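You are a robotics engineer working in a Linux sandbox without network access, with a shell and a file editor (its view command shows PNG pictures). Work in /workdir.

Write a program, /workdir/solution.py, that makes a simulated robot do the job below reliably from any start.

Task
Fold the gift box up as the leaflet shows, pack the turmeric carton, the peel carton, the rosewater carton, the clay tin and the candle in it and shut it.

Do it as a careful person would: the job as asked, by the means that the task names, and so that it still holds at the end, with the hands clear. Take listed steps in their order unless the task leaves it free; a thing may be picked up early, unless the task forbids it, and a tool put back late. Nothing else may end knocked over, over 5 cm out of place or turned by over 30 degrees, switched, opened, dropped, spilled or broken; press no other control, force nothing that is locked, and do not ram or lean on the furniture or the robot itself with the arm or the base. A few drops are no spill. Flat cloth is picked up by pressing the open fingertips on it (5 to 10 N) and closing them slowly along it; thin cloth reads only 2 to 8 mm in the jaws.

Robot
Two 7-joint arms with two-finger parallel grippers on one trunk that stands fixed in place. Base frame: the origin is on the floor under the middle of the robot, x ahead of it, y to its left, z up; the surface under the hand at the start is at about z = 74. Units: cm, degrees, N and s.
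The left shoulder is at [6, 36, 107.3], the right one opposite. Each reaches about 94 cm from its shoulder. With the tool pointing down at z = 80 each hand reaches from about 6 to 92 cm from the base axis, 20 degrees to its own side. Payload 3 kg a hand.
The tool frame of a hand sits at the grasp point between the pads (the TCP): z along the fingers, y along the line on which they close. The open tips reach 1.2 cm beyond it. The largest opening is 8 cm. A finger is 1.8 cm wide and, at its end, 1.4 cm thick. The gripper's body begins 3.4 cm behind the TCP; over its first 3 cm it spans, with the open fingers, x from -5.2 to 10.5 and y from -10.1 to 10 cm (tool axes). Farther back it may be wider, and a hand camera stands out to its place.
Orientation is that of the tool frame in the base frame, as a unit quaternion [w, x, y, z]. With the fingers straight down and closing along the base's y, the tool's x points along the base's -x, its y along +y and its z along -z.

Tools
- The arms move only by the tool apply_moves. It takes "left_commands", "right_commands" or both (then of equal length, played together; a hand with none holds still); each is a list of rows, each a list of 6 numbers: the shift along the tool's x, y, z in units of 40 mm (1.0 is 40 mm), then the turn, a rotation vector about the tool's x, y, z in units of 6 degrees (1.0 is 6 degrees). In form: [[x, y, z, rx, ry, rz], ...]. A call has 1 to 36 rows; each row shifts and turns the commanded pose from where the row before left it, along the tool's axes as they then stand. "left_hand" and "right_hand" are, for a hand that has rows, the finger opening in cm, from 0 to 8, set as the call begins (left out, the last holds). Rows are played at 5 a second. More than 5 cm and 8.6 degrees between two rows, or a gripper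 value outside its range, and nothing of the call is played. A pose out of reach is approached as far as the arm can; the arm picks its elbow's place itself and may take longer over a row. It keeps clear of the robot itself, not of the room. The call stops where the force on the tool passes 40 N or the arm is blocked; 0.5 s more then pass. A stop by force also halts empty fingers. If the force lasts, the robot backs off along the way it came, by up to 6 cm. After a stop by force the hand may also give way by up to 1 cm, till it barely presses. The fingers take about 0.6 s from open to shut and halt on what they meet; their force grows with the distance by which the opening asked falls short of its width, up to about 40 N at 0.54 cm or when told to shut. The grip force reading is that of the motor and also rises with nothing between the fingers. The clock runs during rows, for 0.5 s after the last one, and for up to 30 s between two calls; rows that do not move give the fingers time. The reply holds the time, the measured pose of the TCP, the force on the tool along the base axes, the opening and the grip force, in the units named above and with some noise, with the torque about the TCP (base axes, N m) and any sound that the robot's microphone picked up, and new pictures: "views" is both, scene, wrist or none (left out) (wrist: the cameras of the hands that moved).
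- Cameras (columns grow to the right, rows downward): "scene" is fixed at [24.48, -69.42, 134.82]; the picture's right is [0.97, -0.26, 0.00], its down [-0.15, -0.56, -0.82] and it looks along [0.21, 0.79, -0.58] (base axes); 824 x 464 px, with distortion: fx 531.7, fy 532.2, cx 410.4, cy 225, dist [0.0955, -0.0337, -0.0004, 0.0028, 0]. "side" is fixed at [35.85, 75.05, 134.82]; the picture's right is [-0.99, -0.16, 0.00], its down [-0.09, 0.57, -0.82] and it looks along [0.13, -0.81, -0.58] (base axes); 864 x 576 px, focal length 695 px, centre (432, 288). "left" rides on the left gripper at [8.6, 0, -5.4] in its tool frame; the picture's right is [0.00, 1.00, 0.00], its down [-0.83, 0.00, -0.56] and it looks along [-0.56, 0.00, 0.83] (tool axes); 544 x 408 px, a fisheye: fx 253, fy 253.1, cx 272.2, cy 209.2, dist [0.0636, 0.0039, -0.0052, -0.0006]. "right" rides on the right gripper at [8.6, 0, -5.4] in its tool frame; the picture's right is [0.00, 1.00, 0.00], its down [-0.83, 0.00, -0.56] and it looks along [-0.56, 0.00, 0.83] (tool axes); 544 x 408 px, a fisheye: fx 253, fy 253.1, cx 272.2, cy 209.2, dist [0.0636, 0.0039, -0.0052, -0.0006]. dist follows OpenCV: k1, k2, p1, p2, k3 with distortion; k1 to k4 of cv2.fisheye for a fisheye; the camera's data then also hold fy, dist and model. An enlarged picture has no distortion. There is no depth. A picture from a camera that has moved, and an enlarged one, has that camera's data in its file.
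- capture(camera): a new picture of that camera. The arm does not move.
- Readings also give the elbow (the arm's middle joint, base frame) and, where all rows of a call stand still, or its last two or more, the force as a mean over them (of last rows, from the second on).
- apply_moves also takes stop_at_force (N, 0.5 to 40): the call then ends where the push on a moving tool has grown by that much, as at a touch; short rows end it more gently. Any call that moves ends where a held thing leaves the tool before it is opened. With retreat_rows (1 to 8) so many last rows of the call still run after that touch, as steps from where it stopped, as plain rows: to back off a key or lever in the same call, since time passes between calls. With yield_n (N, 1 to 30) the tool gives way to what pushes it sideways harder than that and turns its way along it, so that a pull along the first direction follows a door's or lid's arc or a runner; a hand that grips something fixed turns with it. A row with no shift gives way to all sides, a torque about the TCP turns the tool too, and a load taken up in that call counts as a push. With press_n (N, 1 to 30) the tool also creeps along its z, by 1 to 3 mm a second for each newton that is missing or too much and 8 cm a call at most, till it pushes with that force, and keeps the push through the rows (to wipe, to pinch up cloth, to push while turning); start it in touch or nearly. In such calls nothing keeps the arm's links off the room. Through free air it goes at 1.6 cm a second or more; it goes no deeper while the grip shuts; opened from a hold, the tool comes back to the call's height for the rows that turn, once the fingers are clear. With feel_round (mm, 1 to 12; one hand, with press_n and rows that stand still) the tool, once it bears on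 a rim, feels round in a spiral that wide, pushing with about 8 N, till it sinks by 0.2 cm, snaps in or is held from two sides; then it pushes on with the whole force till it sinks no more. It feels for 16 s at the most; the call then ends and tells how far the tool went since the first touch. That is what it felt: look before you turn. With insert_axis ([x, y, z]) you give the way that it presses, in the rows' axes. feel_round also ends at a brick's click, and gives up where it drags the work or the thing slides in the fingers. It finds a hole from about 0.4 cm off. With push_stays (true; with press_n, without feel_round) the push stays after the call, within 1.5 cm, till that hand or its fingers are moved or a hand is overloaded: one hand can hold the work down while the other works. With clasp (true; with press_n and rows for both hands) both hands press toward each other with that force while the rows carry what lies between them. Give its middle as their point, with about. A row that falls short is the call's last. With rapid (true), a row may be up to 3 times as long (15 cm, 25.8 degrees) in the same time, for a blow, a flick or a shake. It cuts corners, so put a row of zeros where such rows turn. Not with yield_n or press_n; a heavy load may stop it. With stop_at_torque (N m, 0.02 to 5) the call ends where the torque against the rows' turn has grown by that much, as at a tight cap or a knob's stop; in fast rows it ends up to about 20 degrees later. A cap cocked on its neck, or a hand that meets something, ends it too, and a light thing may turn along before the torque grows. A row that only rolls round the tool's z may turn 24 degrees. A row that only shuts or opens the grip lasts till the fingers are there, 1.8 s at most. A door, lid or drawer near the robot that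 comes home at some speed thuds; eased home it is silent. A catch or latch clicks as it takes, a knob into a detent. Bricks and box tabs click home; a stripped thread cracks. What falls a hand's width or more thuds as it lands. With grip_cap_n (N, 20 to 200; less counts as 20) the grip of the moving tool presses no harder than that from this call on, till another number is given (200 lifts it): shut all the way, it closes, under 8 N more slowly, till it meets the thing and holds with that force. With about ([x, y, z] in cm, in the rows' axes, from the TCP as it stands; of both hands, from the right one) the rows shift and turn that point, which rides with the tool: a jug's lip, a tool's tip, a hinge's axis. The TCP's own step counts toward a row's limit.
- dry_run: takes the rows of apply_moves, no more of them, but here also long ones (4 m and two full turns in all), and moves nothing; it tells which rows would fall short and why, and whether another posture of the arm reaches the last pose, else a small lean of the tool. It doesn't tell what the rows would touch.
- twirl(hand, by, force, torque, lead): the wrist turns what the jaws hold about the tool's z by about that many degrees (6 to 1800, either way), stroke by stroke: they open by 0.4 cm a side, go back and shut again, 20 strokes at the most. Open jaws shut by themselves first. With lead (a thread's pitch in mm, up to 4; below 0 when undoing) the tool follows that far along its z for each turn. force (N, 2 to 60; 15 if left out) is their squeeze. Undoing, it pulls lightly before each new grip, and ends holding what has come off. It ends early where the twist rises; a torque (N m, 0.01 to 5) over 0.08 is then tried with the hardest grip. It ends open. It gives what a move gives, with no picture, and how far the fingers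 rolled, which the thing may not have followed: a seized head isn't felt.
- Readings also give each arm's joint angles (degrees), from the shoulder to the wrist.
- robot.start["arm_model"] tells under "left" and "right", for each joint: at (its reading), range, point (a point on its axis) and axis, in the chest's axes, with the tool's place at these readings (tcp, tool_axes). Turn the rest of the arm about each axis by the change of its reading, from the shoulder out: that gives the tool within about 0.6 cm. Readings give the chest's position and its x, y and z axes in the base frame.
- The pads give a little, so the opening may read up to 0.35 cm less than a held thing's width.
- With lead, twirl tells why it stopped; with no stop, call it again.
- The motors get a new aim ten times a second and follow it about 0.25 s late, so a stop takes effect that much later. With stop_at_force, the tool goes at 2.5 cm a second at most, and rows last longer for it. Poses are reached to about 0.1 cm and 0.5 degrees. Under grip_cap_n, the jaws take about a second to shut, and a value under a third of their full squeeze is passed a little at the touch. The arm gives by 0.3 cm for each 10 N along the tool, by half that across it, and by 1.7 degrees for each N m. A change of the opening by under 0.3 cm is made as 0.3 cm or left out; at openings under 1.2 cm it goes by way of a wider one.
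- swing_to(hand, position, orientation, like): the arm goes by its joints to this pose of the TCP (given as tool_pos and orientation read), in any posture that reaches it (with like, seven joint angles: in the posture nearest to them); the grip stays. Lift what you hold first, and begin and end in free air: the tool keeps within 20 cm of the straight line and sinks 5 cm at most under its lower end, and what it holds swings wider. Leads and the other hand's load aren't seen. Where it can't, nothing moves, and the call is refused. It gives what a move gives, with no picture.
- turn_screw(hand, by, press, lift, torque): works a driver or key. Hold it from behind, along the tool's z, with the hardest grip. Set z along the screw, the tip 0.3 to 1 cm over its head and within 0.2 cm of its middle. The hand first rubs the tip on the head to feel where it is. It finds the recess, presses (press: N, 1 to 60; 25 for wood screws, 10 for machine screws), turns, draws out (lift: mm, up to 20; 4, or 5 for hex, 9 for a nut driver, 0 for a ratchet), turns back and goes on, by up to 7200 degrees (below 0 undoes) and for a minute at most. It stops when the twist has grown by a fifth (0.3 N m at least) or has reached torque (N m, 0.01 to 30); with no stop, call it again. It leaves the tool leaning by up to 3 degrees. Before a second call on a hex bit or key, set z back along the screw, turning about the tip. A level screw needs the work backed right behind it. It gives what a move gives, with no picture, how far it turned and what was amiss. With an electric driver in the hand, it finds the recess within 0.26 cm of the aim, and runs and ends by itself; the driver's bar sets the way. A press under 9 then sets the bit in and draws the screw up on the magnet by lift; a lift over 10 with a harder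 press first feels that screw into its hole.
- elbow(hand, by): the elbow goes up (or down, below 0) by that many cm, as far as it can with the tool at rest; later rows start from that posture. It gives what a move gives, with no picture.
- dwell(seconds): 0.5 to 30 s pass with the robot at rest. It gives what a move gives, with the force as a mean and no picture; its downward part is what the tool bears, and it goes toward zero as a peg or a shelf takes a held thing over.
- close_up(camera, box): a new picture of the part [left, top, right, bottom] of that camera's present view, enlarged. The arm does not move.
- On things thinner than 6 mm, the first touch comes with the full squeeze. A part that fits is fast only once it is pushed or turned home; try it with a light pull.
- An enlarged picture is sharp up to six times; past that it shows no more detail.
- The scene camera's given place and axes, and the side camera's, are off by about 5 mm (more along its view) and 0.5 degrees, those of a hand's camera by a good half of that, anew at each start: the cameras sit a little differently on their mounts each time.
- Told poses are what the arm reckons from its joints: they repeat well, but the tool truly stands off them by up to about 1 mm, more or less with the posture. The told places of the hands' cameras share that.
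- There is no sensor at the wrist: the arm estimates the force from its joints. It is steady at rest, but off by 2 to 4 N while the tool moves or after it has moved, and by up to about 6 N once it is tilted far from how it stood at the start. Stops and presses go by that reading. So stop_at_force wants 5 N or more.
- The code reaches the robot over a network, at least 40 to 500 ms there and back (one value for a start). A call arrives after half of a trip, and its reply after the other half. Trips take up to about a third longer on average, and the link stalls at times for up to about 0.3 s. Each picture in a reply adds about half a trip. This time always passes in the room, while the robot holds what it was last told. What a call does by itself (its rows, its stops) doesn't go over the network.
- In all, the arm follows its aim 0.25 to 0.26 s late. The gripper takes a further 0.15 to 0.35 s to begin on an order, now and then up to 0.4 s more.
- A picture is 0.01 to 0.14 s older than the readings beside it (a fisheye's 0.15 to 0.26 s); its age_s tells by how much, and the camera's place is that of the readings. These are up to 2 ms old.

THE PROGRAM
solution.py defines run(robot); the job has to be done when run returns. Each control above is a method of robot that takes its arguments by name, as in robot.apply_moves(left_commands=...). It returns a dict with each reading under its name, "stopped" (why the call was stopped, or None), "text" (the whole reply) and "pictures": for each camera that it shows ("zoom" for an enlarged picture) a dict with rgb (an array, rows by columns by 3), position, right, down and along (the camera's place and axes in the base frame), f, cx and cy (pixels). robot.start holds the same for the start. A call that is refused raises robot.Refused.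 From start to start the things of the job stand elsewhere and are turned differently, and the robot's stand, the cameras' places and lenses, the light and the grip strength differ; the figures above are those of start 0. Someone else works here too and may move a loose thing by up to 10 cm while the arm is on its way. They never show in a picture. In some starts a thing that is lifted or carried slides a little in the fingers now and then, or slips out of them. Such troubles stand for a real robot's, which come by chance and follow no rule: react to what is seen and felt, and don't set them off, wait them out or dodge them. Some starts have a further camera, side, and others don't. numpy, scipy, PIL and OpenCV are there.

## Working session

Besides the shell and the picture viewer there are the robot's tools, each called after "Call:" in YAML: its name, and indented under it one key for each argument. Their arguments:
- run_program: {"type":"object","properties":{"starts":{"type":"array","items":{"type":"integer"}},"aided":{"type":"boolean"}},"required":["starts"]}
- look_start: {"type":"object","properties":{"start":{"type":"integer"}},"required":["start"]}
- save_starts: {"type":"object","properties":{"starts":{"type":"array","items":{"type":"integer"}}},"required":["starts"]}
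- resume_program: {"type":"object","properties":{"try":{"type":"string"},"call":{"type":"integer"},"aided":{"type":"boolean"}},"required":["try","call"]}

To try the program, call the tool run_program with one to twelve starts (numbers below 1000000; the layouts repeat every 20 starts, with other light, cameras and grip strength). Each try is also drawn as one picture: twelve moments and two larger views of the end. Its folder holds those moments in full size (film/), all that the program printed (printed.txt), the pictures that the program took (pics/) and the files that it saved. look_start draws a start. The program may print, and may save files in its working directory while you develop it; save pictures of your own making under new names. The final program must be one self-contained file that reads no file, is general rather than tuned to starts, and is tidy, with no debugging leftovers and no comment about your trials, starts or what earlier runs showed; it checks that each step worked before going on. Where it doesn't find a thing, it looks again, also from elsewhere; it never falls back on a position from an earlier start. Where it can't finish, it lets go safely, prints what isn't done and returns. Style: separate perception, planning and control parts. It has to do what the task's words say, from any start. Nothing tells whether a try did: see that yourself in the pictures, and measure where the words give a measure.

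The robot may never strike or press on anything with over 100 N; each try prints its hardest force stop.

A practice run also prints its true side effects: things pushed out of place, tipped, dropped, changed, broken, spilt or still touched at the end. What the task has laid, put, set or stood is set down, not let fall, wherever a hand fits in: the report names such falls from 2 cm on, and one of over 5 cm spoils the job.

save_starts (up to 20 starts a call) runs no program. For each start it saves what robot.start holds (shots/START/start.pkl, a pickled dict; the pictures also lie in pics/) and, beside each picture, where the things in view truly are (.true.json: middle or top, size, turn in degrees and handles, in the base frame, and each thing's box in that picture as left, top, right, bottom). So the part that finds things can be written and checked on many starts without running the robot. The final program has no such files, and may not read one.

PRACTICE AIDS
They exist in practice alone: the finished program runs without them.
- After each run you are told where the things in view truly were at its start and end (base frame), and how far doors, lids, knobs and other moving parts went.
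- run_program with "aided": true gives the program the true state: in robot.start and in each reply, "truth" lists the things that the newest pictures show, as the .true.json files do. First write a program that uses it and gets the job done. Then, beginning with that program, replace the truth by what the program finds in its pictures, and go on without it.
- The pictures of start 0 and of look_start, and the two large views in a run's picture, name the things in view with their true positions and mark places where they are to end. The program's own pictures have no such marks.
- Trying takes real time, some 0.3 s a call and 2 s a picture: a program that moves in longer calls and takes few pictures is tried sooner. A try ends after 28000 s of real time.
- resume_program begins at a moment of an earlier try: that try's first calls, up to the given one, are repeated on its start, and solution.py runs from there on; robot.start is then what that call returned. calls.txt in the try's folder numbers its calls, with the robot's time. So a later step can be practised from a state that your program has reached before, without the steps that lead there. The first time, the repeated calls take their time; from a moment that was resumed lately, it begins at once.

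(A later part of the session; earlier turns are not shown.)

```bash
cd /workdir && cat src/e_job.py
```

```text
class Job:
    """The steps of the task. Each looks at its result and raises Failed if it didn't work."""

    def __init__(self, robot):
        self.robot = robot
        self.arms, self.eyes = Arms(robot), Eyes(robot)
        self.packed = []

    # ---- getting about and looking

    def travel(self, goals, openings=(), lowest=9, load=None, rest=1):
        """Bring hands to poses by way of free air; load is the thing that the hand carries."""
        arms, obstacles, paths = self.arms, self.eyes.obstacles(load), {}
        for s, goal in goals.items():
            boxes = hand_boxes(max(arms.opening(s), dict(openings).get(s, 0)))
            if load:
                boxes = np.vstack([boxes, [-3.1, 3.1, -3.1, 3.1, 0, 1.2 + GRIP_HEIGHT]])
            paths[s] = route(s, arms.aim[s], goal, boxes, obstacles, lowest)
        arms.move_both(paths, openings, step=2.5 if load else 4.2, twist=8.3, rest=rest)
        for s, goal in goals.items():
            if np.linalg.norm(arms.give(s)) > 0.3:
                arms.aim[s] = arms.pose(s)
                arms.move(s, [goal], rest=2)
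                if np.linalg.norm(arms.give(s)) > 0.3:
                    raise Failed(f"the {HAND[s]} hand did not reach its place")

    def reach(self, s, goal, opening=None, **options):
        self.travel({s: goal}, {} if opening is None else {s: opening}, **options)

    def views_from(self, goals):
        self.travel(goals, dict.fromkeys(goals, 8), rest=2)
        for s in goals:
            self.arms.straighten(s)
        return [self.eyes.view(s) for s in goals]

    def look_at_box(self, shapes=({},), u=4):
        """Lift both hands and measure the box, from a second place if need be."""
        try:
            self.eyes.follow_box(self.views_from({s: box_viewpoint(self.eyes.box, s, u) for s in HAND}), shapes)
        except Failed:
            self.eyes.follow_box(self.views_from({s: viewpoint(s, 44, s * 22, 32) for s in HAND}), shapes)
        return self.eyes.state

    def check_box_stayed(self, s):
        if not self.eyes.box_stayed(self.eyes.view(s)):
            raise Failed("the box has been moved")

    def let_go(self):
        """Open the fingers a little and draw both hands back from whatever they touch."""
        arms = self.arms
        for s in HAND:
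            pose = arms.aim[s] = arms.pose(s)
            if pose[0][2] < TABLE_Z + 20:
                arms.move(s, [pose] * 4 + [backed_off(pose, 5)], min(8, arms.opening(s) + 1.5), step=1, feeling=True)

    def persist(self, action, done, look, what, tries=4):
        """Repeat an action and look at its result until that is as wanted."""
        reason = "it did not take"
        for _ in range(tries):
            if done():
                return
            try:
                action()
            except Failed as failure:
                reason = str(failure)
                self.let_go()
            look()
        if not done():
            raise Failed(f"{what}: {reason}")

    # ---- getting ready

    def survey(self):
        """Find the blank, the things and the bare table, and calibrate the cameras on the blank."""
        eyes, views = self.eyes, []
        rounds = [[(45, 26, 30, 90), (36, 20, 22, 10), (54, 20, 22, 170), (43, 14, 25, 90)],
                  [(34, 32, 26, 60), (56, 32, 26, 120)], [(45, 22, 38, 90)]]
        for places in rounds:
            for x, y, height, heading in places:
                views += self.views_from({s: viewpoint(s, x, s * y, height, heading) for s in HAND})
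            if not eyes.find_blank(views):
                missing = ["flat blank"]
                continue
            missing = [thing.name for thing in THINGS if not eyes.find_thing(views, thing)]
            if not missing:
                eyes.map_table(views)
                return
        raise Failed("not found: " + ", ".join(missing))

    def make_room(self):
        """Set aside each thing that lies where the box or the hands will be."""
        eyes = self.eyes
        distance = Eyes.distances(work_area(eyes.blank, eyes.box))
        for thing in THINGS:
            def out_of_the_way():
                return distance[Eyes.distances(thing_corners(thing, eyes.things[thing])) == 0].min() >= 1.2

            def set_aside():
                others = np.vstack([thing_corners(*entry) for entry in eyes.things.items() if entry[0] != thing])
                self.bring(thing, parking_place(thing, eyes.things[thing], eyes.bare, distance, others), lengthwise=True)

            self.persist(set_aside, out_of_the_way, lambda: None, f"setting the {thing.name} aside", 7)

    def place_blank(self):
        """Slide the flat blank to where the hands reach all round it."""
        arms, eyes = self.arms, self.eyes

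        def in_place():
            shift, twist = eyes.box.offset(FOLDING_PLACE)
            return shift < 1.0 and twist < 2.5

        def slide():
            paths = drag_paths(blank_way(eyes.box, FOLDING_PLACE, 50, 1.3))  # the card lags behind the fingers
            self.travel({s: shifted(paths[s][0], 3 * UP) for s in HAND}, dict.fromkeys(HAND, 0), rest=2)
            self.check_box_stayed(1)
            arms.move_both({s: [shifted(paths[s][0], UP), paths[s][0]] for s in HAND}, step=0.5, rest=1)
            arms.move_both(paths, step=0.5)
            arms.move_both({s: [shifted(paths[s][-1], 2 * UP)] for s in HAND}, step=0.7)
            eyes.expect(blank_way(eyes.box, FOLDING_PLACE, 50)[-1])

        def look():
            self.look_at_box()
            self.make_room()

        self.make_room()
        self.persist(slide, in_place, look, "placing the blank", 10)

    def clear_hand(self, s):
        pose = viewpoint(s, 44, s * 27, 23, tilt=10)
        if np.linalg.norm(self.arms.aim[s][0] - pose[0]) > 1:
            self.reach(s, pose)
            self.arms.straighten(s)

    # ---- handling the things

    def search(self, thing):
        """Find a thing again: around its last place first, then all over the table."""
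        last = self.eyes.things[thing]
        s = side_of(last)
        self.clear_hand(-s)
        rounds = [{s: viewpoint(s, np.clip(last.x, 34, 58), last.y + s * 3, 22)}]
        rounds += [{side: viewpoint(side, x, side * y, 28) for side in HAND} for x, y in ((45, 15), (34, 28), (56, 28))]
        for goals in rounds:
            if self.eyes.find_thing(self.views_from(goals), thing):
                return
        raise Failed(f"the {thing.name} was not found again")

    def pick(self, thing, lengthwise=False):
        """Grip a thing where it lies. Returns the side and its pose in the hand, or None if it wasn't there."""
        arms, eyes = self.arms, self.eyes
        place = eyes.things[thing]
        s = side_of(place)
        self.clear_hand(-s)
        grip, width, _ = best_grip(s, thing, place, eyes.obstacles(thing), lengthwise)
        self.reach(s, shifted(grip, 4 * UP), 8, rest=2)
        if not eyes.find_thing([eyes.view(s)], thing):
            self.search(thing)
            return None
        shift, twist = place.offset(eyes.things[thing])
        if shift > 1.5 or not thing.round and abs(wrap(twist, 180)) > 20:
            return None
        place = eyes.things[thing]
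        headings = range(0, 180, 5) if thing.round else [0, 90]
        grip = max(grip_poses(s, place, headings=headings, slack=25), key=lambda pose: pose[1][:, 0] @ grip[1][:, 0])
        arms.move(s, [shifted(grip, 2 * UP)], width + 1.4, step=0.8, rest=1)
        if arms.move(s, [grip], step=0.5, feeling=True, stop_at_force=7) or abs(arms.grip(s, 20) - width) > 0.55:
            self.let_go()
            self.search(thing)
            return None
        return s, width

    def carry(self, s, thing, width, goals):
        """Carry the gripped thing through poses. Returns whether it is still held."""
        try:
            self.arms.move(s, [shifted(self.arms.aim[s], 2.6 * UP)], step=1)
            for goal in goals:
                self.reach(s, goal, lowest=4.4, load=thing)
        except Failed:
            if self.arms.opening(s) > width - 0.8:
                raise
        return self.arms.opening(s) > width - 0.8

    def set_down(self, s, grip, width):
        """Lower the gripped thing till it stands, and let go of it."""
        arms = self.arms
        arms.move(s, [shifted(grip, -0.15 * UP)], step=0.4, rest=1, feeling=True, stop_at_force=6)
        pose = arms.aim[s]
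        arms.move(s, [pose] * 4 + [shifted(pose, 2.5 * UP), shifted(pose, 6.5 * UP)], width + 0.6, step=1.3)

    def bring(self, thing, target, lengthwise=False, gate=False):
        """One attempt to take a thing to a frame; afterwards its place is seen anew."""
        arms, eyes = self.arms, self.eyes
        held = self.pick(thing, lengthwise)
        if not held:
            return
        s, width = held
        heading = wrist_heading(s, arms.aim[s][1])
        poses = grip_poses(s, target, headings=[0] if width == thing.width else [90])
        grip = min(poses, key=lambda pose: abs(wrist_heading(s, pose[1]) - 45) + 0.2 * abs(wrist_heading(s, pose[1]) - heading))
        goals = [shifted(grip, (5.9 if gate else 2.6) * UP)]
        if gate and abs(eyes.box.local(arms.aim[s][0])[1]) > 10:
            beside = eyes.box.world((-1, s * 19, 0))
            goals.insert(0, (np.array([*beside[:2], grip[0][2] + 2.6]), grip[1]))
        if self.carry(s, thing, width, goals):
            self.set_down(s, grip, width)
            eyes.things[thing] = target
            self.reach(s, shifted(grip, 9 * UP), 8, rest=2)
            if eyes.find_thing([eyes.view(s)], thing):
                return
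        else:
            eyes.things[thing] = Frame(*arms.aim[s][0][:2], 0)
        self.search(thing)

    # ---- folding

    def hold_down(self, s, pose_at, opening, depth):
        """Press the card on the table with a hand, once a look has shown it still in place."""
        self.reach(s, pose_at(-2.5), opening, rest=2)
        self.check_box_stayed(s)
        self.arms.move(s, [pose_at(0), pose_at(depth)], step=0.5, rest=1)

    def lift_edge(self, s, flap):
        """Work a flat panel's edge up from the table in strokes of the pad."""
        arms = self.arms
        self.reach(s, flap.pad(flap.width + 0.5, 2), Flap.OPENING)
        for top in (16, 28, 54):
            arms.move(s, flap.approach(), step=0.6, rest=1)
            arms.move(s, flap.stroke(top))
            arms.move(s, flap.release(top))

    def push_over(self, s, flap, angle, top, seconds):
        """Push a panel that stands at an angle over to top, and hold it there for its crease to set."""
        arms = self.arms
        if angle < 60:
            self.reach(s, flap.knuckle(flap.width + 0.9, 2.5), 0, lowest=5)
            arms.move(s, [flap.knuckle(flap.width + 0.7, 0.6)] + flap.scoop(), step=0.6)
        else:
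            self.reach(s, flap.knuckle(flap.width * cos(min(angle, 85)) + 1.5, flap.width - 1.2), 0)
        arms.move(s, [flap.pushed_to(a) for a in np.linspace(80, top, math.ceil((top - 80) / 6) + 1)], step=0.6)
        if seconds:
            arms.wait(seconds)
        arms.move(s, [flap.pushed_to(a) for a in np.arange(top, 80, -14)] + [flap.knuckle(2.2, 5.5)], step=1.2)

    def fold_flap(self, s, crease, u, v, width, hold_v, top, least):
        """Fold a side or a wing up, bending it far past the upright so that it springs back to there."""
        eyes = self.eyes

        def fold():
            nonlocal top
            box, angle = eyes.box, eyes.state[crease]
            flap = Flap(box, s, u, v, width)
            self.hold_down(-s, lambda depth: finger_press(box, -s, u - 0.8, -s * hold_v, depth), 8, 1.1)
            if angle < 18:
                self.lift_edge(s, flap)
            elif angle > 60:
                top = min(top + 10, 178)
            self.push_over(s, flap, angle, top, 6)
            eyes.state[crease] = 90

        def look():
            ears = [panel[0] for panel in PANELS if panel[1] == crease]  # the table bends them back
            self.look_at_box([{crease: angle, **dict.fromkeys(ears, -25 if angle > 80 else 0)}
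                              for angle in (91, 70, 45, 22, 0)], 0.5 * u + 2)

        self.persist(fold, lambda: eyes.state[crease] > least, look, f"folding the {crease}")

    def fold_sides(self):
        for s in HAND:
            self.fold_flap(s, f"{HAND[s]} side", 0, HALF_V, SIDE_HEIGHT, 4.2, 155, 84)

    def fold_ear(self, s, end):
        arms, box = self.arms, self.eyes.box
        crease = f"{HAND[s]} {'front' if end < 0 else 'back'} ear"
        first = self.eyes.state[crease]
        self.reach(s, ear_pose(box, s, end, first, 88, 6.2), 5)
        arms.move(s, [ear_pose(box, s, end, first, 88)], step=1.3)
        angles = [first] * 2 + list(np.linspace(first, 152, math.ceil((152 - first) / 8.3) + 1))
        arms.move(s, [ear_pose(box, s, end, angle) for angle in angles], 0.6, twist=8.5)
        arms.wait(4)
        arms.move(s, [ear_pose(box, s, end, angle) for angle in np.linspace(144, 89, 8)], twist=8.5)
        held = arms.grip(s, 20) > 0.15
        arms.move(s, [ear_pose(box, s, end, 89, 90)], twist=3)
        arms.move(s, [ear_pose(box, s, end, 89, 90)] * 4 + [ear_pose(box, s, end, 89, 90, 7)], 2.5, step=1.5)
        if not held:
            raise Failed(f"the {crease} was not between the fingers")
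        self.eyes.state[crease] = 89

    def fold_ears(self):
        eyes = self.eyes
        for s in HAND:
            ears = {1: f"{HAND[s]} back ear", -1: f"{HAND[s]} front ear"}

            def fold():
                self.hold_down(-s, lambda depth: fist_press(eyes.box, -s, 22, -s * 9.3, depth), 0, 0.6)
                for end, crease in ears.items():
                    if eyes.state[crease] < 70:
                        self.fold_ear(s, end)

            def look():
                self.look_at_box([{f"{HAND[s]} side": 90, ears[1]: back, ears[-1]: front}
                                  for back, front in ((89, 89), (89, -20), (-20, 89), (-20, -20))])

            self.persist(fold, lambda: all(eyes.state[crease] > 70 for crease in ears.values()), look,
                         f"folding the {HAND[s]} ears")

    def roll_front_wall(self):
        """The left hand holds a side while the right one rolls the wall over the ears and locks its tabs."""
        arms, box, state = self.arms, self.eyes.box, self.eyes.state
        wall, side = FrontWall(box, -1), np.clip(state["left side"], 75, 92)
        self.reach(1, side_grip(box, 1, side, 6.8), 4, rest=2)
        self.check_box_stayed(1)
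        arms.move(1, [side_grip(box, 1, side, 2.4)], step=1.4)
        arms.move(1, [side_grip(box, 1, side, 2.4)] + [side_grip(box, 1, 89, 2.4)] * 3, 1.2)
        if arms.grip(1) < 0.15:
            raise Failed("the left side was not between the fingers")
        held = side_grip(box, 1, 89, 1.8)

        def tipped(deg):
            return turned(held, box.world((HALF_U, 0, 0)), box.R @ V, deg)

        arms.move(1, [held, tipped(6)], twist=2)
        self.reach(-1, wall.push(-11.7, 2.5), 0)
        arms.move(-1, [wall.push(-11.5, 1.0), wall.push(-10.2, 1.0)], step=0.5)
        arms.move_both({-1: [wall.push(-9.8, 1.4), wall.push(-9.4, 2)], 1: [tipped(3), held]}, step=0.3, twist=1.5)
        arms.move(-1, [wall.push(-8.4, 3.9), wall.push(-6.6, 6.1), wall.push(-3.7, 8.1)], step=0.7)
        arms.move(-1, [wall.push(-3.7, 8.1, wall.OPENING)] * 3 + [wall.roll(0)], wall.OPENING, step=0.7)
        arms.move(-1, [wall.roll(angle) for angle in range(10, 91, 10)], step=0.4)
        arms.move(-1, [wall.push(4.2, 4.6, wall.OPENING)], step=0.3)
        arms.move(-1, [wall.push(4.1, 4.6, 3)] * 5, 3, step=0.3)
        self.release(1)
        self.clear_hand(1)
        arms.move(-1, [wall.clamp(3, 3, 8), wall.clamp(1.9, 3)], step=0.3, twist=2)
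        arms.move(-1, [wall.clamp(1.9, 2.3)] * 4 + [wall.clamp(0.8, 2.3)], 2.3, step=0.4)
        arms.move(-1, [wall.clamp(0.8, 1.0)] * 8, 0, step=0.3, grip_cap_n=200)
        width = arms.opening(-1)
        self.release(-1)
        if not 0.7 < width < 1.1:
            raise Failed("the tabs did not go into their slots")

    def release(self, s):
        """Let go of a wall and draw the fingers off it."""
        pose = self.arms.aim[s] = self.arms.pose(s)
        self.arms.move(s, [pose] * 4 + [backed_off(pose, 5.5)], self.arms.opening(s) + 2.5, step=1.6)

    def fold_front(self):
        eyes = self.eyes

        def look():
            self.look_at_box([{"front wall": wall, "wall top": top, "inner wall": inner}
                              for wall, top, inner in ((90, 82, 98), (50, 40, 45), (45, 0, 0), (0, 0, 0))])

        self.persist(self.roll_front_wall, lambda: eyes.state["front wall"] > 80, look, "folding the front wall")

    def take_front_wall(self, s):
        box = self.eyes.box
        self.reach(s, front_grip(box, s, 7), 4, rest=2)
        self.check_box_stayed(s)
        self.arms.move(s, [front_grip(box, s, 2)], step=1.5)
        if not 0.7 < self.arms.grip(s) < 1.3:
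            raise Failed("the front wall was not between the fingers")

    def move_tray(self, goal):
        """Slide the box to a frame by its front wall."""
        arms, eyes = self.arms, self.eyes

        def in_place():
            shift, twist = eyes.box.offset(goal)
            return shift < 1.2 and twist < 3

        def slide():
            self.take_front_wall(-1)
            there = front_grip(goal, -1, 2)
            arms.move(-1, [shifted(arms.aim[-1], 0.2 * UP), shifted(there, 0.2 * UP), there], step=1, twist=3)
            eyes.expect(goal)
            self.release(-1)

        self.persist(slide, in_place, lambda: self.look_at_box(u=9), "moving the box")

    def fold_wings(self):
        for s in HAND:
            self.fold_flap(s, f"{HAND[s]} wing", 21.3, WING_V, WING_WIDTH, 5, 165, 89)

    def raise_back_wall(self):
        """Stand the back wall up by the flap's edge, then bend the flap while lowering the lid again."""
        arms, box = self.arms, self.eyes.box
        lid, back = Lid(box, 1, 3), self.eyes.state["back wall"]
        self.take_front_wall(-1)
        held = arms.aim[-1]

        def tipped(deg):
            return turned(held, box.world((-7.55, 0, 0)), box.R @ V, -deg)

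        if back < 15:
            self.reach(1, lid.rear_pad((31, 2.5), 16), 8)
            arms.move(1, [lid.rear_pad((31, 0.5), 16)], step=0.6)
            arms.move(-1, [tipped(4.6)], twist=1.5)
            arms.move(1, [lid.rear_pad((29.35, 0.5), 16)], step=0.5)
            arms.move_both({1: [lid.lift_by_flap(5, 3), lid.lift_by_flap(7, 4)], -1: [tipped(2.3), held]}, step=0.5)
            back = 10
        else:
            self.reach(1, shifted(lid.lift_by_flap(back, self.eyes.state["lid"]), box.R @ U * 1.5), 8)
        arms.move(1, [lid.lift_by_flap(b, min(12, b / 2)) for b in np.linspace(back, 90, 21)], step=1.7)
        arms.move(1, [lid.flap_grip(90, 12, 0, 8)], twist=4)
        for opening in (6, 4, 2):
            arms.move(1, [lid.flap_grip(90, 12, 0, opening)], opening, step=1.2)
        arms.move(1, [lid.flap_grip(90, 12, 0)] * 3, 0.6)
        if arms.grip(1, 20) < 0.15:
            raise Failed("the flap was not between the fingers")
        arms.move(1, [lid.flap_grip(b, 15, np.interp(b, [10, 90], [101, 0])) for b in range(86, 9, -4)], rest=10)
        arms.move(1, [lid.flap_grip(b, 15, flap) for b, flap in np.linspace((10, 101), (33, 58), 8)])
        self.eyes.state.update({"back wall": 38, "lid": 3, "flap": 56})
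        self.release(1)
        self.release(-1)

    def fold_back(self):
        eyes = self.eyes

        def look():
            self.look_at_box([{"back wall": back, "lid": lid, "flap": flap}
                              for back, lid, flap in ((38, 3, 56), (40, 3, 0), (20, 0, 0), (0, 0, 0))], 9)

        self.persist(self.raise_back_wall, lambda: eyes.state["back wall"] > 20 and eyes.state["flap"] > 35, look,
                     "folding the back wall and the flap")

    # ---- packing and shutting

    def pack(self, thing):
        eyes = self.eyes

        def in_slot():
            shift, twist = eyes.things[thing].offset(slot_of(eyes.box, thing))
            return shift < 0.6 and (thing.round or abs(wrap(twist, 180)) < 10)

        self.persist(lambda: self.bring(thing, slot_of(eyes.box, thing), gate=True), in_slot, lambda: None,
                     f"packing the {thing.name}", 7)
        self.packed.append(thing)

    def shut_lid(self):
        """The left hand braces the tray; the right one swings the lid over and tucks the flap in."""
        arms, box, state = self.arms, self.eyes.box, self.eyes.state
        lid, back, bend, flap = Lid(box, -1, -2.8), state["back wall"], state["lid"], state["flap"]
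        self.hold_down(1, lambda depth: brace_pose(box, 1, depth), 8, 1.05)
        first = lid.swing(back - 2, bend + 1)
        self.reach(-1, shifted(first, box.R @ U * 1.5), 8)
        swing = [(b, max(bend, 10)) for b in np.arange(back - 2, 88, 4)] + [(90, l) for l in np.arange(max(bend, 12), 65, 4)]
        arms.move(-1, [first] + [lid.swing(*angles) for angles in swing], step=1.5)
        arms.move(-1, [lid.tuck(89, 156, flap - 2)], step=0.5)
        tuck = [(86, 156, f) for f in np.arange(flap + 2, 81, 4)] + [
            (85, 156, 85), (85, 156, 90), (85, 157, 95), (85, 158, 101),
            (86, 160, 101), (86, 162, 100), (86, 164, 97), (86, 166, 94), (86, 167.5, 92)]
        arms.move(-1, [lid.tuck(*angles) for angles in tuck], step=0.3)
        arms.move(-1, [lid.on_lid(87, 82, 7.6, 5)] + [lid.on_lid(88, l, 7.6, 7) for l in (84, 87, 90)], step=0.3, rest=1)
        arms.move(-1, [shifted(arms.aim[-1], 2 * UP)], step=0.4)
        arms.move(-1, [shifted(arms.aim[-1], 7 * UP)], step=1.5)
        state.update({"back wall": 88, "lid": 92, "flap": 88})

    def shut(self):
        eyes = self.eyes

        def look():
            self.look_at_box([{"back wall": back, "lid": lid, "flap": flap}
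                              for back, lid, flap in ((88, 92, 88), (80, 75, 70), (55, 45, 58), (45, 25, 58), (38, 3, 56))])

        self.persist(self.shut_lid, lambda: eyes.state["back wall"] > 78 and eyes.state["back wall"] + eyes.state["lid"] > 174,
                     look, "shutting the lid")

    def steps(self):
        """The whole job in order, as pairs of a description and a function."""
        return [
            ("find the blank and the things", self.survey),
            ("lay the blank ready", self.place_blank),
            ("fold the sides up", self.fold_sides),
            ("fold the ears in", self.fold_ears),
            ("roll and lock the front wall", self.fold_front),
            ("draw the box nearer", lambda: self.move_tray(LID_PLACE)),
            ("fold the wings", self.fold_wings),
            ("fold the back wall and the flap", self.fold_back),
            ("set the box ready for packing", lambda: self.move_tray(CLOSING_PLACE)),
            *[(f"pack the {thing.name}", lambda thing=thing: self.pack(thing)) for thing in THINGS],
            ("look at the packed box", lambda: self.look_at_box([{"back wall": 38, "lid": 3, "flap": 56}], 9)),
            ("shut the lid", self.shut),
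        ]


def run(robot):
    job = Job(robot)
    steps = job.steps()
    for number, (_, step) in enumerate(steps):
        try:
            step()
        except (Failed, robot.Refused) as failure:
            job.let_go()
            print(f"Stopped: {failure}. Not done: " + "; ".join(what for what, _ in steps[number:]))
            return
    print("The box is folded, packed and shut.")
```

```bash
cd /workdir && cat src/b_see.py
```

```text
# ===================================================================== perception


def white_balanced(rgb):
    """Take the camera's colour cast out, with the blue table as the reference."""
    red, green, blue = np.moveaxis(cv2.blur(rgb, (5, 5)), 2, 0)
    table = (blue > 1.12 * red) & (green > 1.03 * red) & (blue > 1.03 * green) & (blue > 40)
    if table.mean() < 0.03:
        return rgb
    gain = np.array([0.71, 0.85, 1.0]) / np.median(rgb[table], 0)
    return rgb * np.clip(gain / gain[1], 0.8, 1.25).astype(np.float32)


class View:
    """A picture of a hand camera, with what is known of the camera's place."""

    def __init__(self, hand, picture, mount_error):
        self.hand = hand
        self.told_position = np.array(picture["position"], float)
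        self.told_axes = np.array([picture["right"], picture["down"], picture["along"]], float)
        self.focal = np.array([picture["f"], picture["fy"]])
        self.centre = np.array([picture["cx"], picture["cy"]])
        self.distortion = [*picture["dist"][::-1], 1]
        self.mount(mount_error)
        rgb = white_balanced(picture["rgb"].astype(np.float32))
        self.yellow = (rgb[..., 0] + rgb[..., 1]) / 2 - rgb[..., 2]
        self.hsv = cv2.cvtColor(cv2.GaussianBlur(rgb, (0, 0), 0.7) / 255, cv2.COLOR_RGB2HSV)
        self.card = self.colour((34.5, 58), (0.5, 1))
        self.table = self.colour((185, 235), (0.17, 0.7))

    def colour(self, hues, saturations):
        hue, saturation, value = np.moveaxis(self.hsv, 2, 0)
        return (((hue - hues[0]) % 360 <= hues[1] - hues[0]) & (value > 0.07)
                & (saturation >= saturations[0]) & (saturation <= saturations[1]))

    def mount(self, error):
        """Take in the camera's shift and turn on its mount, in its own axes."""
        self.position = self.told_position + error[:3] @ self.told_axes
        self.axes = cv2.Rodrigues(np.radians(error[3:]))[0] @ self.told_axes

    def project(self, points):
        ray = (points - self.position) @ self.axes.T
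        radius = np.hypot(ray[..., 0], ray[..., 1]) + 1e-9
        angle = np.arctan2(radius, ray[..., 2])
        bent = angle * np.polyval(self.distortion, np.minimum(angle, 1.4) ** 2)
        return self.centre + self.focal * ray[..., :2] * (bent / radius)[..., None]

    def ground(self, pixel, z):
        """Where the ray of a pixel meets the height z, or None if it runs too flat."""
        offset = (pixel - self.centre) / self.focal
        bent = angle = np.linalg.norm(offset) + 1e-9
        for _ in range(5):
            angle = bent / np.polyval(self.distortion, angle**2)
        ray = np.array([*(offset / bent * math.sin(angle)), math.cos(angle)]) @ self.axes
        return self.position + ray * (z - self.position[2]) / ray[2] if ray[2] < -0.3 else None

    @staticmethod
    def sample(layer, pixels):
        """Values of a picture-sized array at pixels, zero outside of it."""
        values = ndimage.map_coordinates(layer.astype(np.float32), pixels.reshape(-1, 2).T[::-1], order=1)
        return values.reshape(pixels.shape[:-1])


class Blank:
    """Jointed model of the box. A state maps x, y, heading and each crease to its value."""

    CREASES = [panel[0] for panel in PANELS[1:]]

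    def __init__(self, spacing=0.45, face_spacing=1.6):
        points, tangents, self.rings, self.spans = [], [], [], {}
        for name, _, _, _, outline in PANELS:
            first, corners = len(points), np.array(outline, np.float32)
            ring, along = [], []
            for a, b in zip(corners, np.roll(corners, -1, 0)):
                count = max(1, round(np.linalg.norm(b - a) / spacing))
                ring += [a] + [a + (b - a) * (k + 0.5) / count for k in range(count)]
                along += [(0, 0)] + [unit(b - a)] * count
            for z in (0, CARD):
                self.rings.append(np.arange(len(ring)) + len(points))
                points += [(*p, z) for p in ring]
                tangents += [(*t, 0) for t in along]
            us, vs = (np.arange(low + face_spacing / 2, high, face_spacing)
                      for low, high in zip(corners.min(0), corners.max(0)))
            face = [(u, v, CARD / 2) for u in us for v in vs
                    if cv2.pointPolygonTest(corners, (float(u), float(v)), False) > 0]
            points += face
            tangents += [(0, 0, 0)] * len(face)
            self.spans[name] = slice(first, len(points))
        self.flat, self.tangents = np.array(points, float), np.array(tangents, float)
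        self.on_edge = self.tangents.any(1)
        self.on_face = self.flat[:, 2] == CARD / 2

    @classmethod
    def flat_state(cls, frame):
        return {"x": frame.x, "y": frame.y, "heading": frame.heading, **dict.fromkeys(cls.CREASES, 0.0)}

    def points(self, state, flat=None):
        """The model's points in the base frame."""
        flat = self.flat if flat is None else flat
        result = np.empty_like(flat)
        placed = {"floor": (turn(UP, state["heading"]), np.array([state["x"], state["y"], TABLE_Z]))}
        for name, parent, crease, outward, _ in PANELS[1:]:
            R, shift = placed[parent]
            fold, pivot = turn((outward[1], -outward[0], 0), state[name]), np.array([*crease, CARD / 2])
            placed[name] = R @ fold, shift + R @ (pivot - fold @ pivot)
        for name, (R, shift) in placed.items():
            result[self.spans[name]] = flat[self.spans[name]] @ R.T + shift
        return result

    def cover(self, view, pixels, scale=1):
        """Mask of where the model stands in a view."""
        mask = np.zeros(np.array(view.card.shape) * scale, np.uint8)
        fixed = np.round(((pixels + 0.5) * scale - 0.5) * 16).astype(np.int32)
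        for low, high in zip(self.rings[::2], self.rings[1::2]):
            rim = np.stack([fixed[low], fixed[high], np.roll(fixed[high], 1, 0), np.roll(fixed[low], 1, 0)], 1)
            for quad in rim:
                cv2.fillConvexPoly(mask, quad, 1, shift=4)
            cv2.fillPoly(mask, [fixed[high]], 1, shift=4)
        return mask

    def outline(self, view, state):
        """Model points on the silhouette: their numbers, pixels and outward normals."""
        pixels = view.project(self.points(state))
        along = view.project(self.points(state, self.flat + 0.1 * self.tangents)) - pixels
        length = np.linalg.norm(along, axis=1)
        normals = along[:, ::-1] * (1, -1) / np.maximum(length, 1e-9)[:, None]
        mask = self.cover(view, pixels, 3)

        def covered(reaches):
            rays = pixels[:, None] + normals[:, None] * reaches[:, None]
            return view.sample(mask, (rays + 0.5) * 3 - 0.5).max(1) > 0.5

        ahead, behind = covered(np.array([0.6, 2, 3.5])), covered(np.array([-0.6, -2, -3.5]))
        normals[ahead] *= -1
        inside = np.all((pixels > 3) & (pixels < np.array(view.card.shape[::-1]) - 4), 1)
        keep = np.flatnonzero((ahead != behind) & inside & self.on_edge & (length > 0.08))
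        return keep, pixels[keep], normals[keep]

    def misfit(self, views, state):
        """Share of the silhouette that the pictures contradict."""
        wrong, seen = 0, 1
        for view in views:
            mask = self.cover(view, view.project(self.points(state)))
            labels, _ = ndimage.label(view.card)
            joined = view.card & np.isin(labels, labels[mask > 0])
            wrong += np.sum(view.table & (cv2.erode(mask, np.ones((5, 5))) > 0))
            wrong += np.sum(joined & (cv2.dilate(mask, np.ones((3, 3))) == 0))
            seen += np.sum(view.card & (mask > 0))
        return wrong / seen if seen > 500 else np.inf

    def likely_places(self, views, state, xs, ys, headings, count):
        """The states, among these places of the box, that cover most card and least table."""
        shape = self.points({**state, "x": 0, "y": 0, "heading": 0})[self.on_face][::3]
        shifts = np.array([(x, y, 0) for x in xs for y in ys], float)
        found = []
        for heading in headings:
            points = shape @ turn(UP, heading).T + shifts[:, None]
            score = sum(view.sample(view.card * 1.0 - view.table, view.project(points)).sum(1) for view in views)
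            x, y, _ = shifts[score.argmax()]
            found.append((score.max(), {**state, "x": x, "y": y, "heading": heading}))
        return [place for _, place in sorted(found, key=lambda entry: -entry[0])[:count]]


def find_edges(view, pixels, normals, reach):
    """How far along each normal the card gives way to the table (nan where it doesn't)."""
    steps = np.arange(-reach - 3, reach + 3.1, 0.5)
    rays = pixels[:, None] + normals[:, None] * steps[:, None]
    yellow, card, table = (view.sample(layer, rays) for layer in (view.yellow, view.card, view.table))
    middle = (yellow[:, :-12] + yellow[:, 12:]) / 2
    before, after = yellow[:, 6:-6], yellow[:, 7:-5]
    crossing = (before >= middle) & (after < middle) & (card[:, :-12] > 0.6) & (table[:, 12:] > 0.6)
    place = steps[6:-6] + 0.5 * (before - middle) / np.maximum(before - after, 1e-6)
    place = np.where(crossing, place, np.inf)
    nearest = np.take_along_axis(place, np.abs(place).argmin(1)[:, None], 1)[:, 0]
    return np.where(np.isfinite(nearest), nearest, np.nan)


class Fitter:
    """Fits the box, and if asked the cameras' mounts, to its silhouettes on the table."""

    MOUNT_SPREAD = np.array([0.3, 0.3, 0.3, 0.35, 0.35, 0.35])
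    PIXEL_SPREAD = 1.5

    def __init__(self):
        self.blank = Blank()
        self.mounts = {hand: np.zeros(6) for hand in HAND.values()}

    def fit(self, views, state, spread, reaches=(14, 8, 4, 3, 2), calibrate=False):
        """Refine the values of a state that spread names, each known to about that much."""
        names = list(spread)
        hands = list(self.mounts) if calibrate else []
        start = np.concatenate([[state[name] for name in names]] + [np.zeros(6) for _ in hands])
        trust = 1.0 / np.concatenate([list(spread.values())] + [self.MOUNT_SPREAD for _ in hands]) ** 2

        def adopt(values):
            for k, hand in enumerate(hands):
                self.mounts[hand] = values[len(names) + 6 * k:][:6]
            for view in views:
                view.mount(self.mounts[view.hand])
            return {**state, **dict(zip(names, values))}

        def errors(values, matches):
            points = self.blank.points(adopt(values))
            return np.concatenate([((view.project(points[numbers]) - edges) * normals).sum(1)
                                   for view, numbers, edges, normals in matches])

        values = start
        for reach in reaches:
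            matches = []
            for view in views:
                numbers, pixels, normals = self.blank.outline(view, adopt(values))
                gap = find_edges(view, pixels, normals, reach)
                found = np.isfinite(gap)
                matches.append((view, numbers[found], (pixels + normals * gap[:, None])[found], normals[found]))
            error = errors(values, matches)
            slope = np.column_stack([(errors(values + 0.01 * e, matches) - error) / 0.01
                                     for e in np.eye(len(values))])
            step = np.zeros(len(values))
            for _ in range(4):
                weight = 1 / (1 + ((error + slope @ step) / (0.3 * reach)) ** 2) / self.PIXEL_SPREAD**2
                step = -np.linalg.solve(slope.T @ (slope * weight[:, None]) + np.diag(trust),
                                        slope.T @ (error * weight) + (values - start) * trust)
            values = values + step
        return adopt(values)


def thing_corners(thing, frame, top_only=False):
    """Points whose convex hull is the thing, standing at a frame."""
    if thing.round:
        ring = [(cos(a) * thing.width / 2, sin(a) * thing.width / 2) for a in range(0, 360, 15)]
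    else:
        ring = [(a * thing.length / 2, b * thing.width / 2) for a in (-1, -0.5, 0, 0.5, 1) for b in (-1, 0, 1)]
    return frame.world([(u, v, z) for u, v in ring for z in (0, thing.height)[top_only:]])


def locate_thing(view, thing, base=TABLE_Z):
    """Frame of a thing that lies flat at the height base, or None if the view doesn't show it so."""
    directions = np.array([(cos(a), sin(a)) for a in range(0, 360, 15)]).T
    white = thing.saturation[0] == 0  # its shaded wall hardly differs from the table
    mask = view.colour(thing.hue, thing.saturation).astype(np.uint8)
    mask = cv2.morphologyEx(cv2.morphologyEx(mask, cv2.MORPH_OPEN, np.ones((3, 3))), cv2.MORPH_CLOSE, np.ones((3, 3)))
    count, labels, stats, centres = cv2.connectedComponentsWithStats(mask)
    found = []
    for label in range(1, count):
        area = stats[label, cv2.CC_STAT_AREA]
        middle = view.ground(centres[label], base + 0.7 * thing.height) if area > 60 else None
        if middle is None:
            continue
        expected = cv2.contourArea(cv2.convexHull(
            view.project(thing_corners(thing, Frame(*middle[:2], 0, base))).astype(np.float32)))
        if not 0.4 < area / expected < 1.8:
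            continue
        blob = (labels == label).astype(np.uint8)
        around = cv2.dilate(blob, np.ones((13, 13))) > cv2.dilate(blob, np.ones((7, 7)))
        if np.mean((view.table | view.card)[around]) < 0.4:
            continue
        if white:
            value = view.hsv[..., 2]
            blob &= value > 0.72 * np.percentile(value[blob > 0], 85)
        extent = (np.argwhere(blob)[:, ::-1] @ directions).max(0)

        def errors(place):
            error = (view.project(thing_corners(thing, Frame(*place, base), white)) @ directions).max(0) - extent
            return error - np.clip(error.mean(), -0.5, 2)  # blurred edges shrink the blob all round

        fit = min((least_squares(errors, [*middle[:2], heading], loss="soft_l1", x_scale=[1, 1, 20], max_nfev=15)
                   for heading in ([0] if thing.round else [0, 60, 120])), key=lambda result: result.cost)
        misfit = np.abs(fit.fun).mean() / math.sqrt(expected)
        if misfit < 0.05:
            found.append((misfit, Frame(*fit.x, base)))
    return min(found, key=lambda entry: entry[0])[1] if found else None


class Eyes:
    """What the hand cameras have shown of the box, the things and the table."""

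    GRID = np.stack([*np.meshgrid(np.arange(18.0, 90), np.arange(-55.0, 56), indexing="ij"),
                     np.full((72, 111), TABLE_Z)], -1)
    PLACE_SPREAD = {"x": 2, "y": 2, "heading": 5}
    GOOD_FIT = 0.02

    def __init__(self, robot):
        self.robot = robot
        self.fitter = Fitter()
        self.blank = self.fitter.blank
        self.state = None
        self.things = {}
        self.bare = np.zeros(self.GRID.shape[:2], bool)
        self.stand = np.zeros((0, 3))

    @property
    def box(self):
        return Frame(self.state["x"], self.state["y"], self.state["heading"])

    def view(self, s):
        hand = HAND[s]
        return View(hand, self.robot.capture(camera=hand)["pictures"][hand], self.fitter.mounts[hand])

    def best_fit(self, views, states, spread):
        fits = [self.fitter.fit(views, state, spread) for state in states]
        return min(((self.blank.misfit(views, state), state) for state in fits), key=lambda entry: entry[0])

    def find_blank(self, views):
        """Find the flat blank anywhere on the table and calibrate the cameras on it; tells whether it did."""
        places = self.blank.likely_places(views[:2], Blank.flat_state(Frame(0, 0, 0)), np.arange(26, 70, 2),
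                                          np.arange(-30, 31, 2), np.arange(-180, 180, 8), 8)
        _, state = self.best_fit(views[:2], places, self.PLACE_SPREAD)
        state = self.fitter.fit(views, state, self.PLACE_SPREAD, (8, 4, 3, 2, 2, 2), calibrate=True)
        self.state = state if self.blank.misfit(views, state) < self.GOOD_FIT else None
        return self.state is not None

    def expect(self, frame):
        """Take note that the box has been moved to a frame."""
        self.state.update(x=frame.x, y=frame.y, heading=frame.heading)

    def loose_creases(self):
        """The creases that have been folded, each with how far it may have crept."""
        return {name: 4 for name in Blank.CREASES if abs(self.state[name]) > 5}

    def follow_box(self, views, shapes=({},)):
        """Update the box. Shapes lists likely angles of the creases that may have changed, best first."""
        spread = {**self.PLACE_SPREAD, **self.loose_creases(), **{name: 25 for shape in shapes for name in shape}}
        states = [{**self.state, **shape} for shape in shapes]
        misfit, state = self.best_fit(views, states[:1], spread)
        if misfit > self.GOOD_FIT / 5:
            misfit, state = self.best_fit(views, [state] + states[1:], spread)
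        if misfit > self.GOOD_FIT:
            near = np.arange(-13, 13.1, 1.3)
            places = [place for old in states for place in self.blank.likely_places(
                views, old, old["x"] + near, old["y"] + near, old["heading"] + np.arange(-42, 43, 6), 2)]
            misfit, state = self.best_fit(views, [state] + places, spread)
        if misfit > 3 * self.GOOD_FIT:
            raise Failed("the box does not look as it should")
        self.state = state

    def box_stayed(self, view):
        """Whether a close view shows the box where it is thought to be."""
        state = self.fitter.fit([view], self.state, {"x": 1, "y": 1, "heading": 2, **self.loose_creases()}, (12, 6, 3))
        seen = Frame(state["x"], state["y"], state["heading"])
        shift, twist = self.box.offset(seen)
        return self.blank.misfit([view], state) < 3 * self.GOOD_FIT and shift < 0.6 and twist < 2

    def find_thing(self, views, thing):
        """Update a thing's place from the nearest of the views that show it."""
        found = []
        for view in views:
            place = locate_thing(view, thing)
            if place and np.all(np.abs(self.box.local(place.origin)[:2]) < (HALF_U, HALF_V)):
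                place = locate_thing(view, thing, TABLE_Z + CARD)
            if place:
                found.append((np.linalg.norm(place.origin - view.position), place))
        if found:
            self.things[thing] = min(found, key=lambda entry: entry[0])[1]
        return bool(found)

    def map_table(self, views):
        """Note where the table is bare, and take what stands at its far end for a leaning board."""
        for view in views:
            self.bare |= view.sample(view.table, view.project(self.GRID)) > 0.5
        loose = np.vstack([self.blank.points(self.state)] + [thing_corners(*entry) for entry in self.things.items()])
        top = ndimage.binary_closing(self.bare | (self.distances(loose) < 1.2), iterations=2, border_value=1)
        taken = ~top & (self.GRID[..., 0] > 64)
        height = 1.55 * ndimage.distance_transform_edt(taken)
        self.stand = (self.GRID + height[..., None] * UP)[taken & (height < 28)]

    @classmethod
    def distances(cls, points):
        """For each cell of the grid, how far it lies from the nearest of these points, seen from above."""
        free = np.ones(cls.GRID.shape[:2], bool)
        cells = np.clip(np.round(points[:, :2] - cls.GRID[0, 0, :2]).astype(int), 0, np.array(free.shape) - 1)
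        free[cells[:, 0], cells[:, 1]] = False
        return ndimage.distance_transform_edt(free)

    def obstacles(self, without=None):
        """Points on everything known to stand on the table."""
        points = [self.stand] + [thing_corners(*entry) for entry in self.things.items() if entry[0] != without]
        if self.state:
            box = self.blank.points(self.state)
            points.append(box[box[:, 2] > TABLE_Z + 0.5][::2])
        return np.vstack(points)
```

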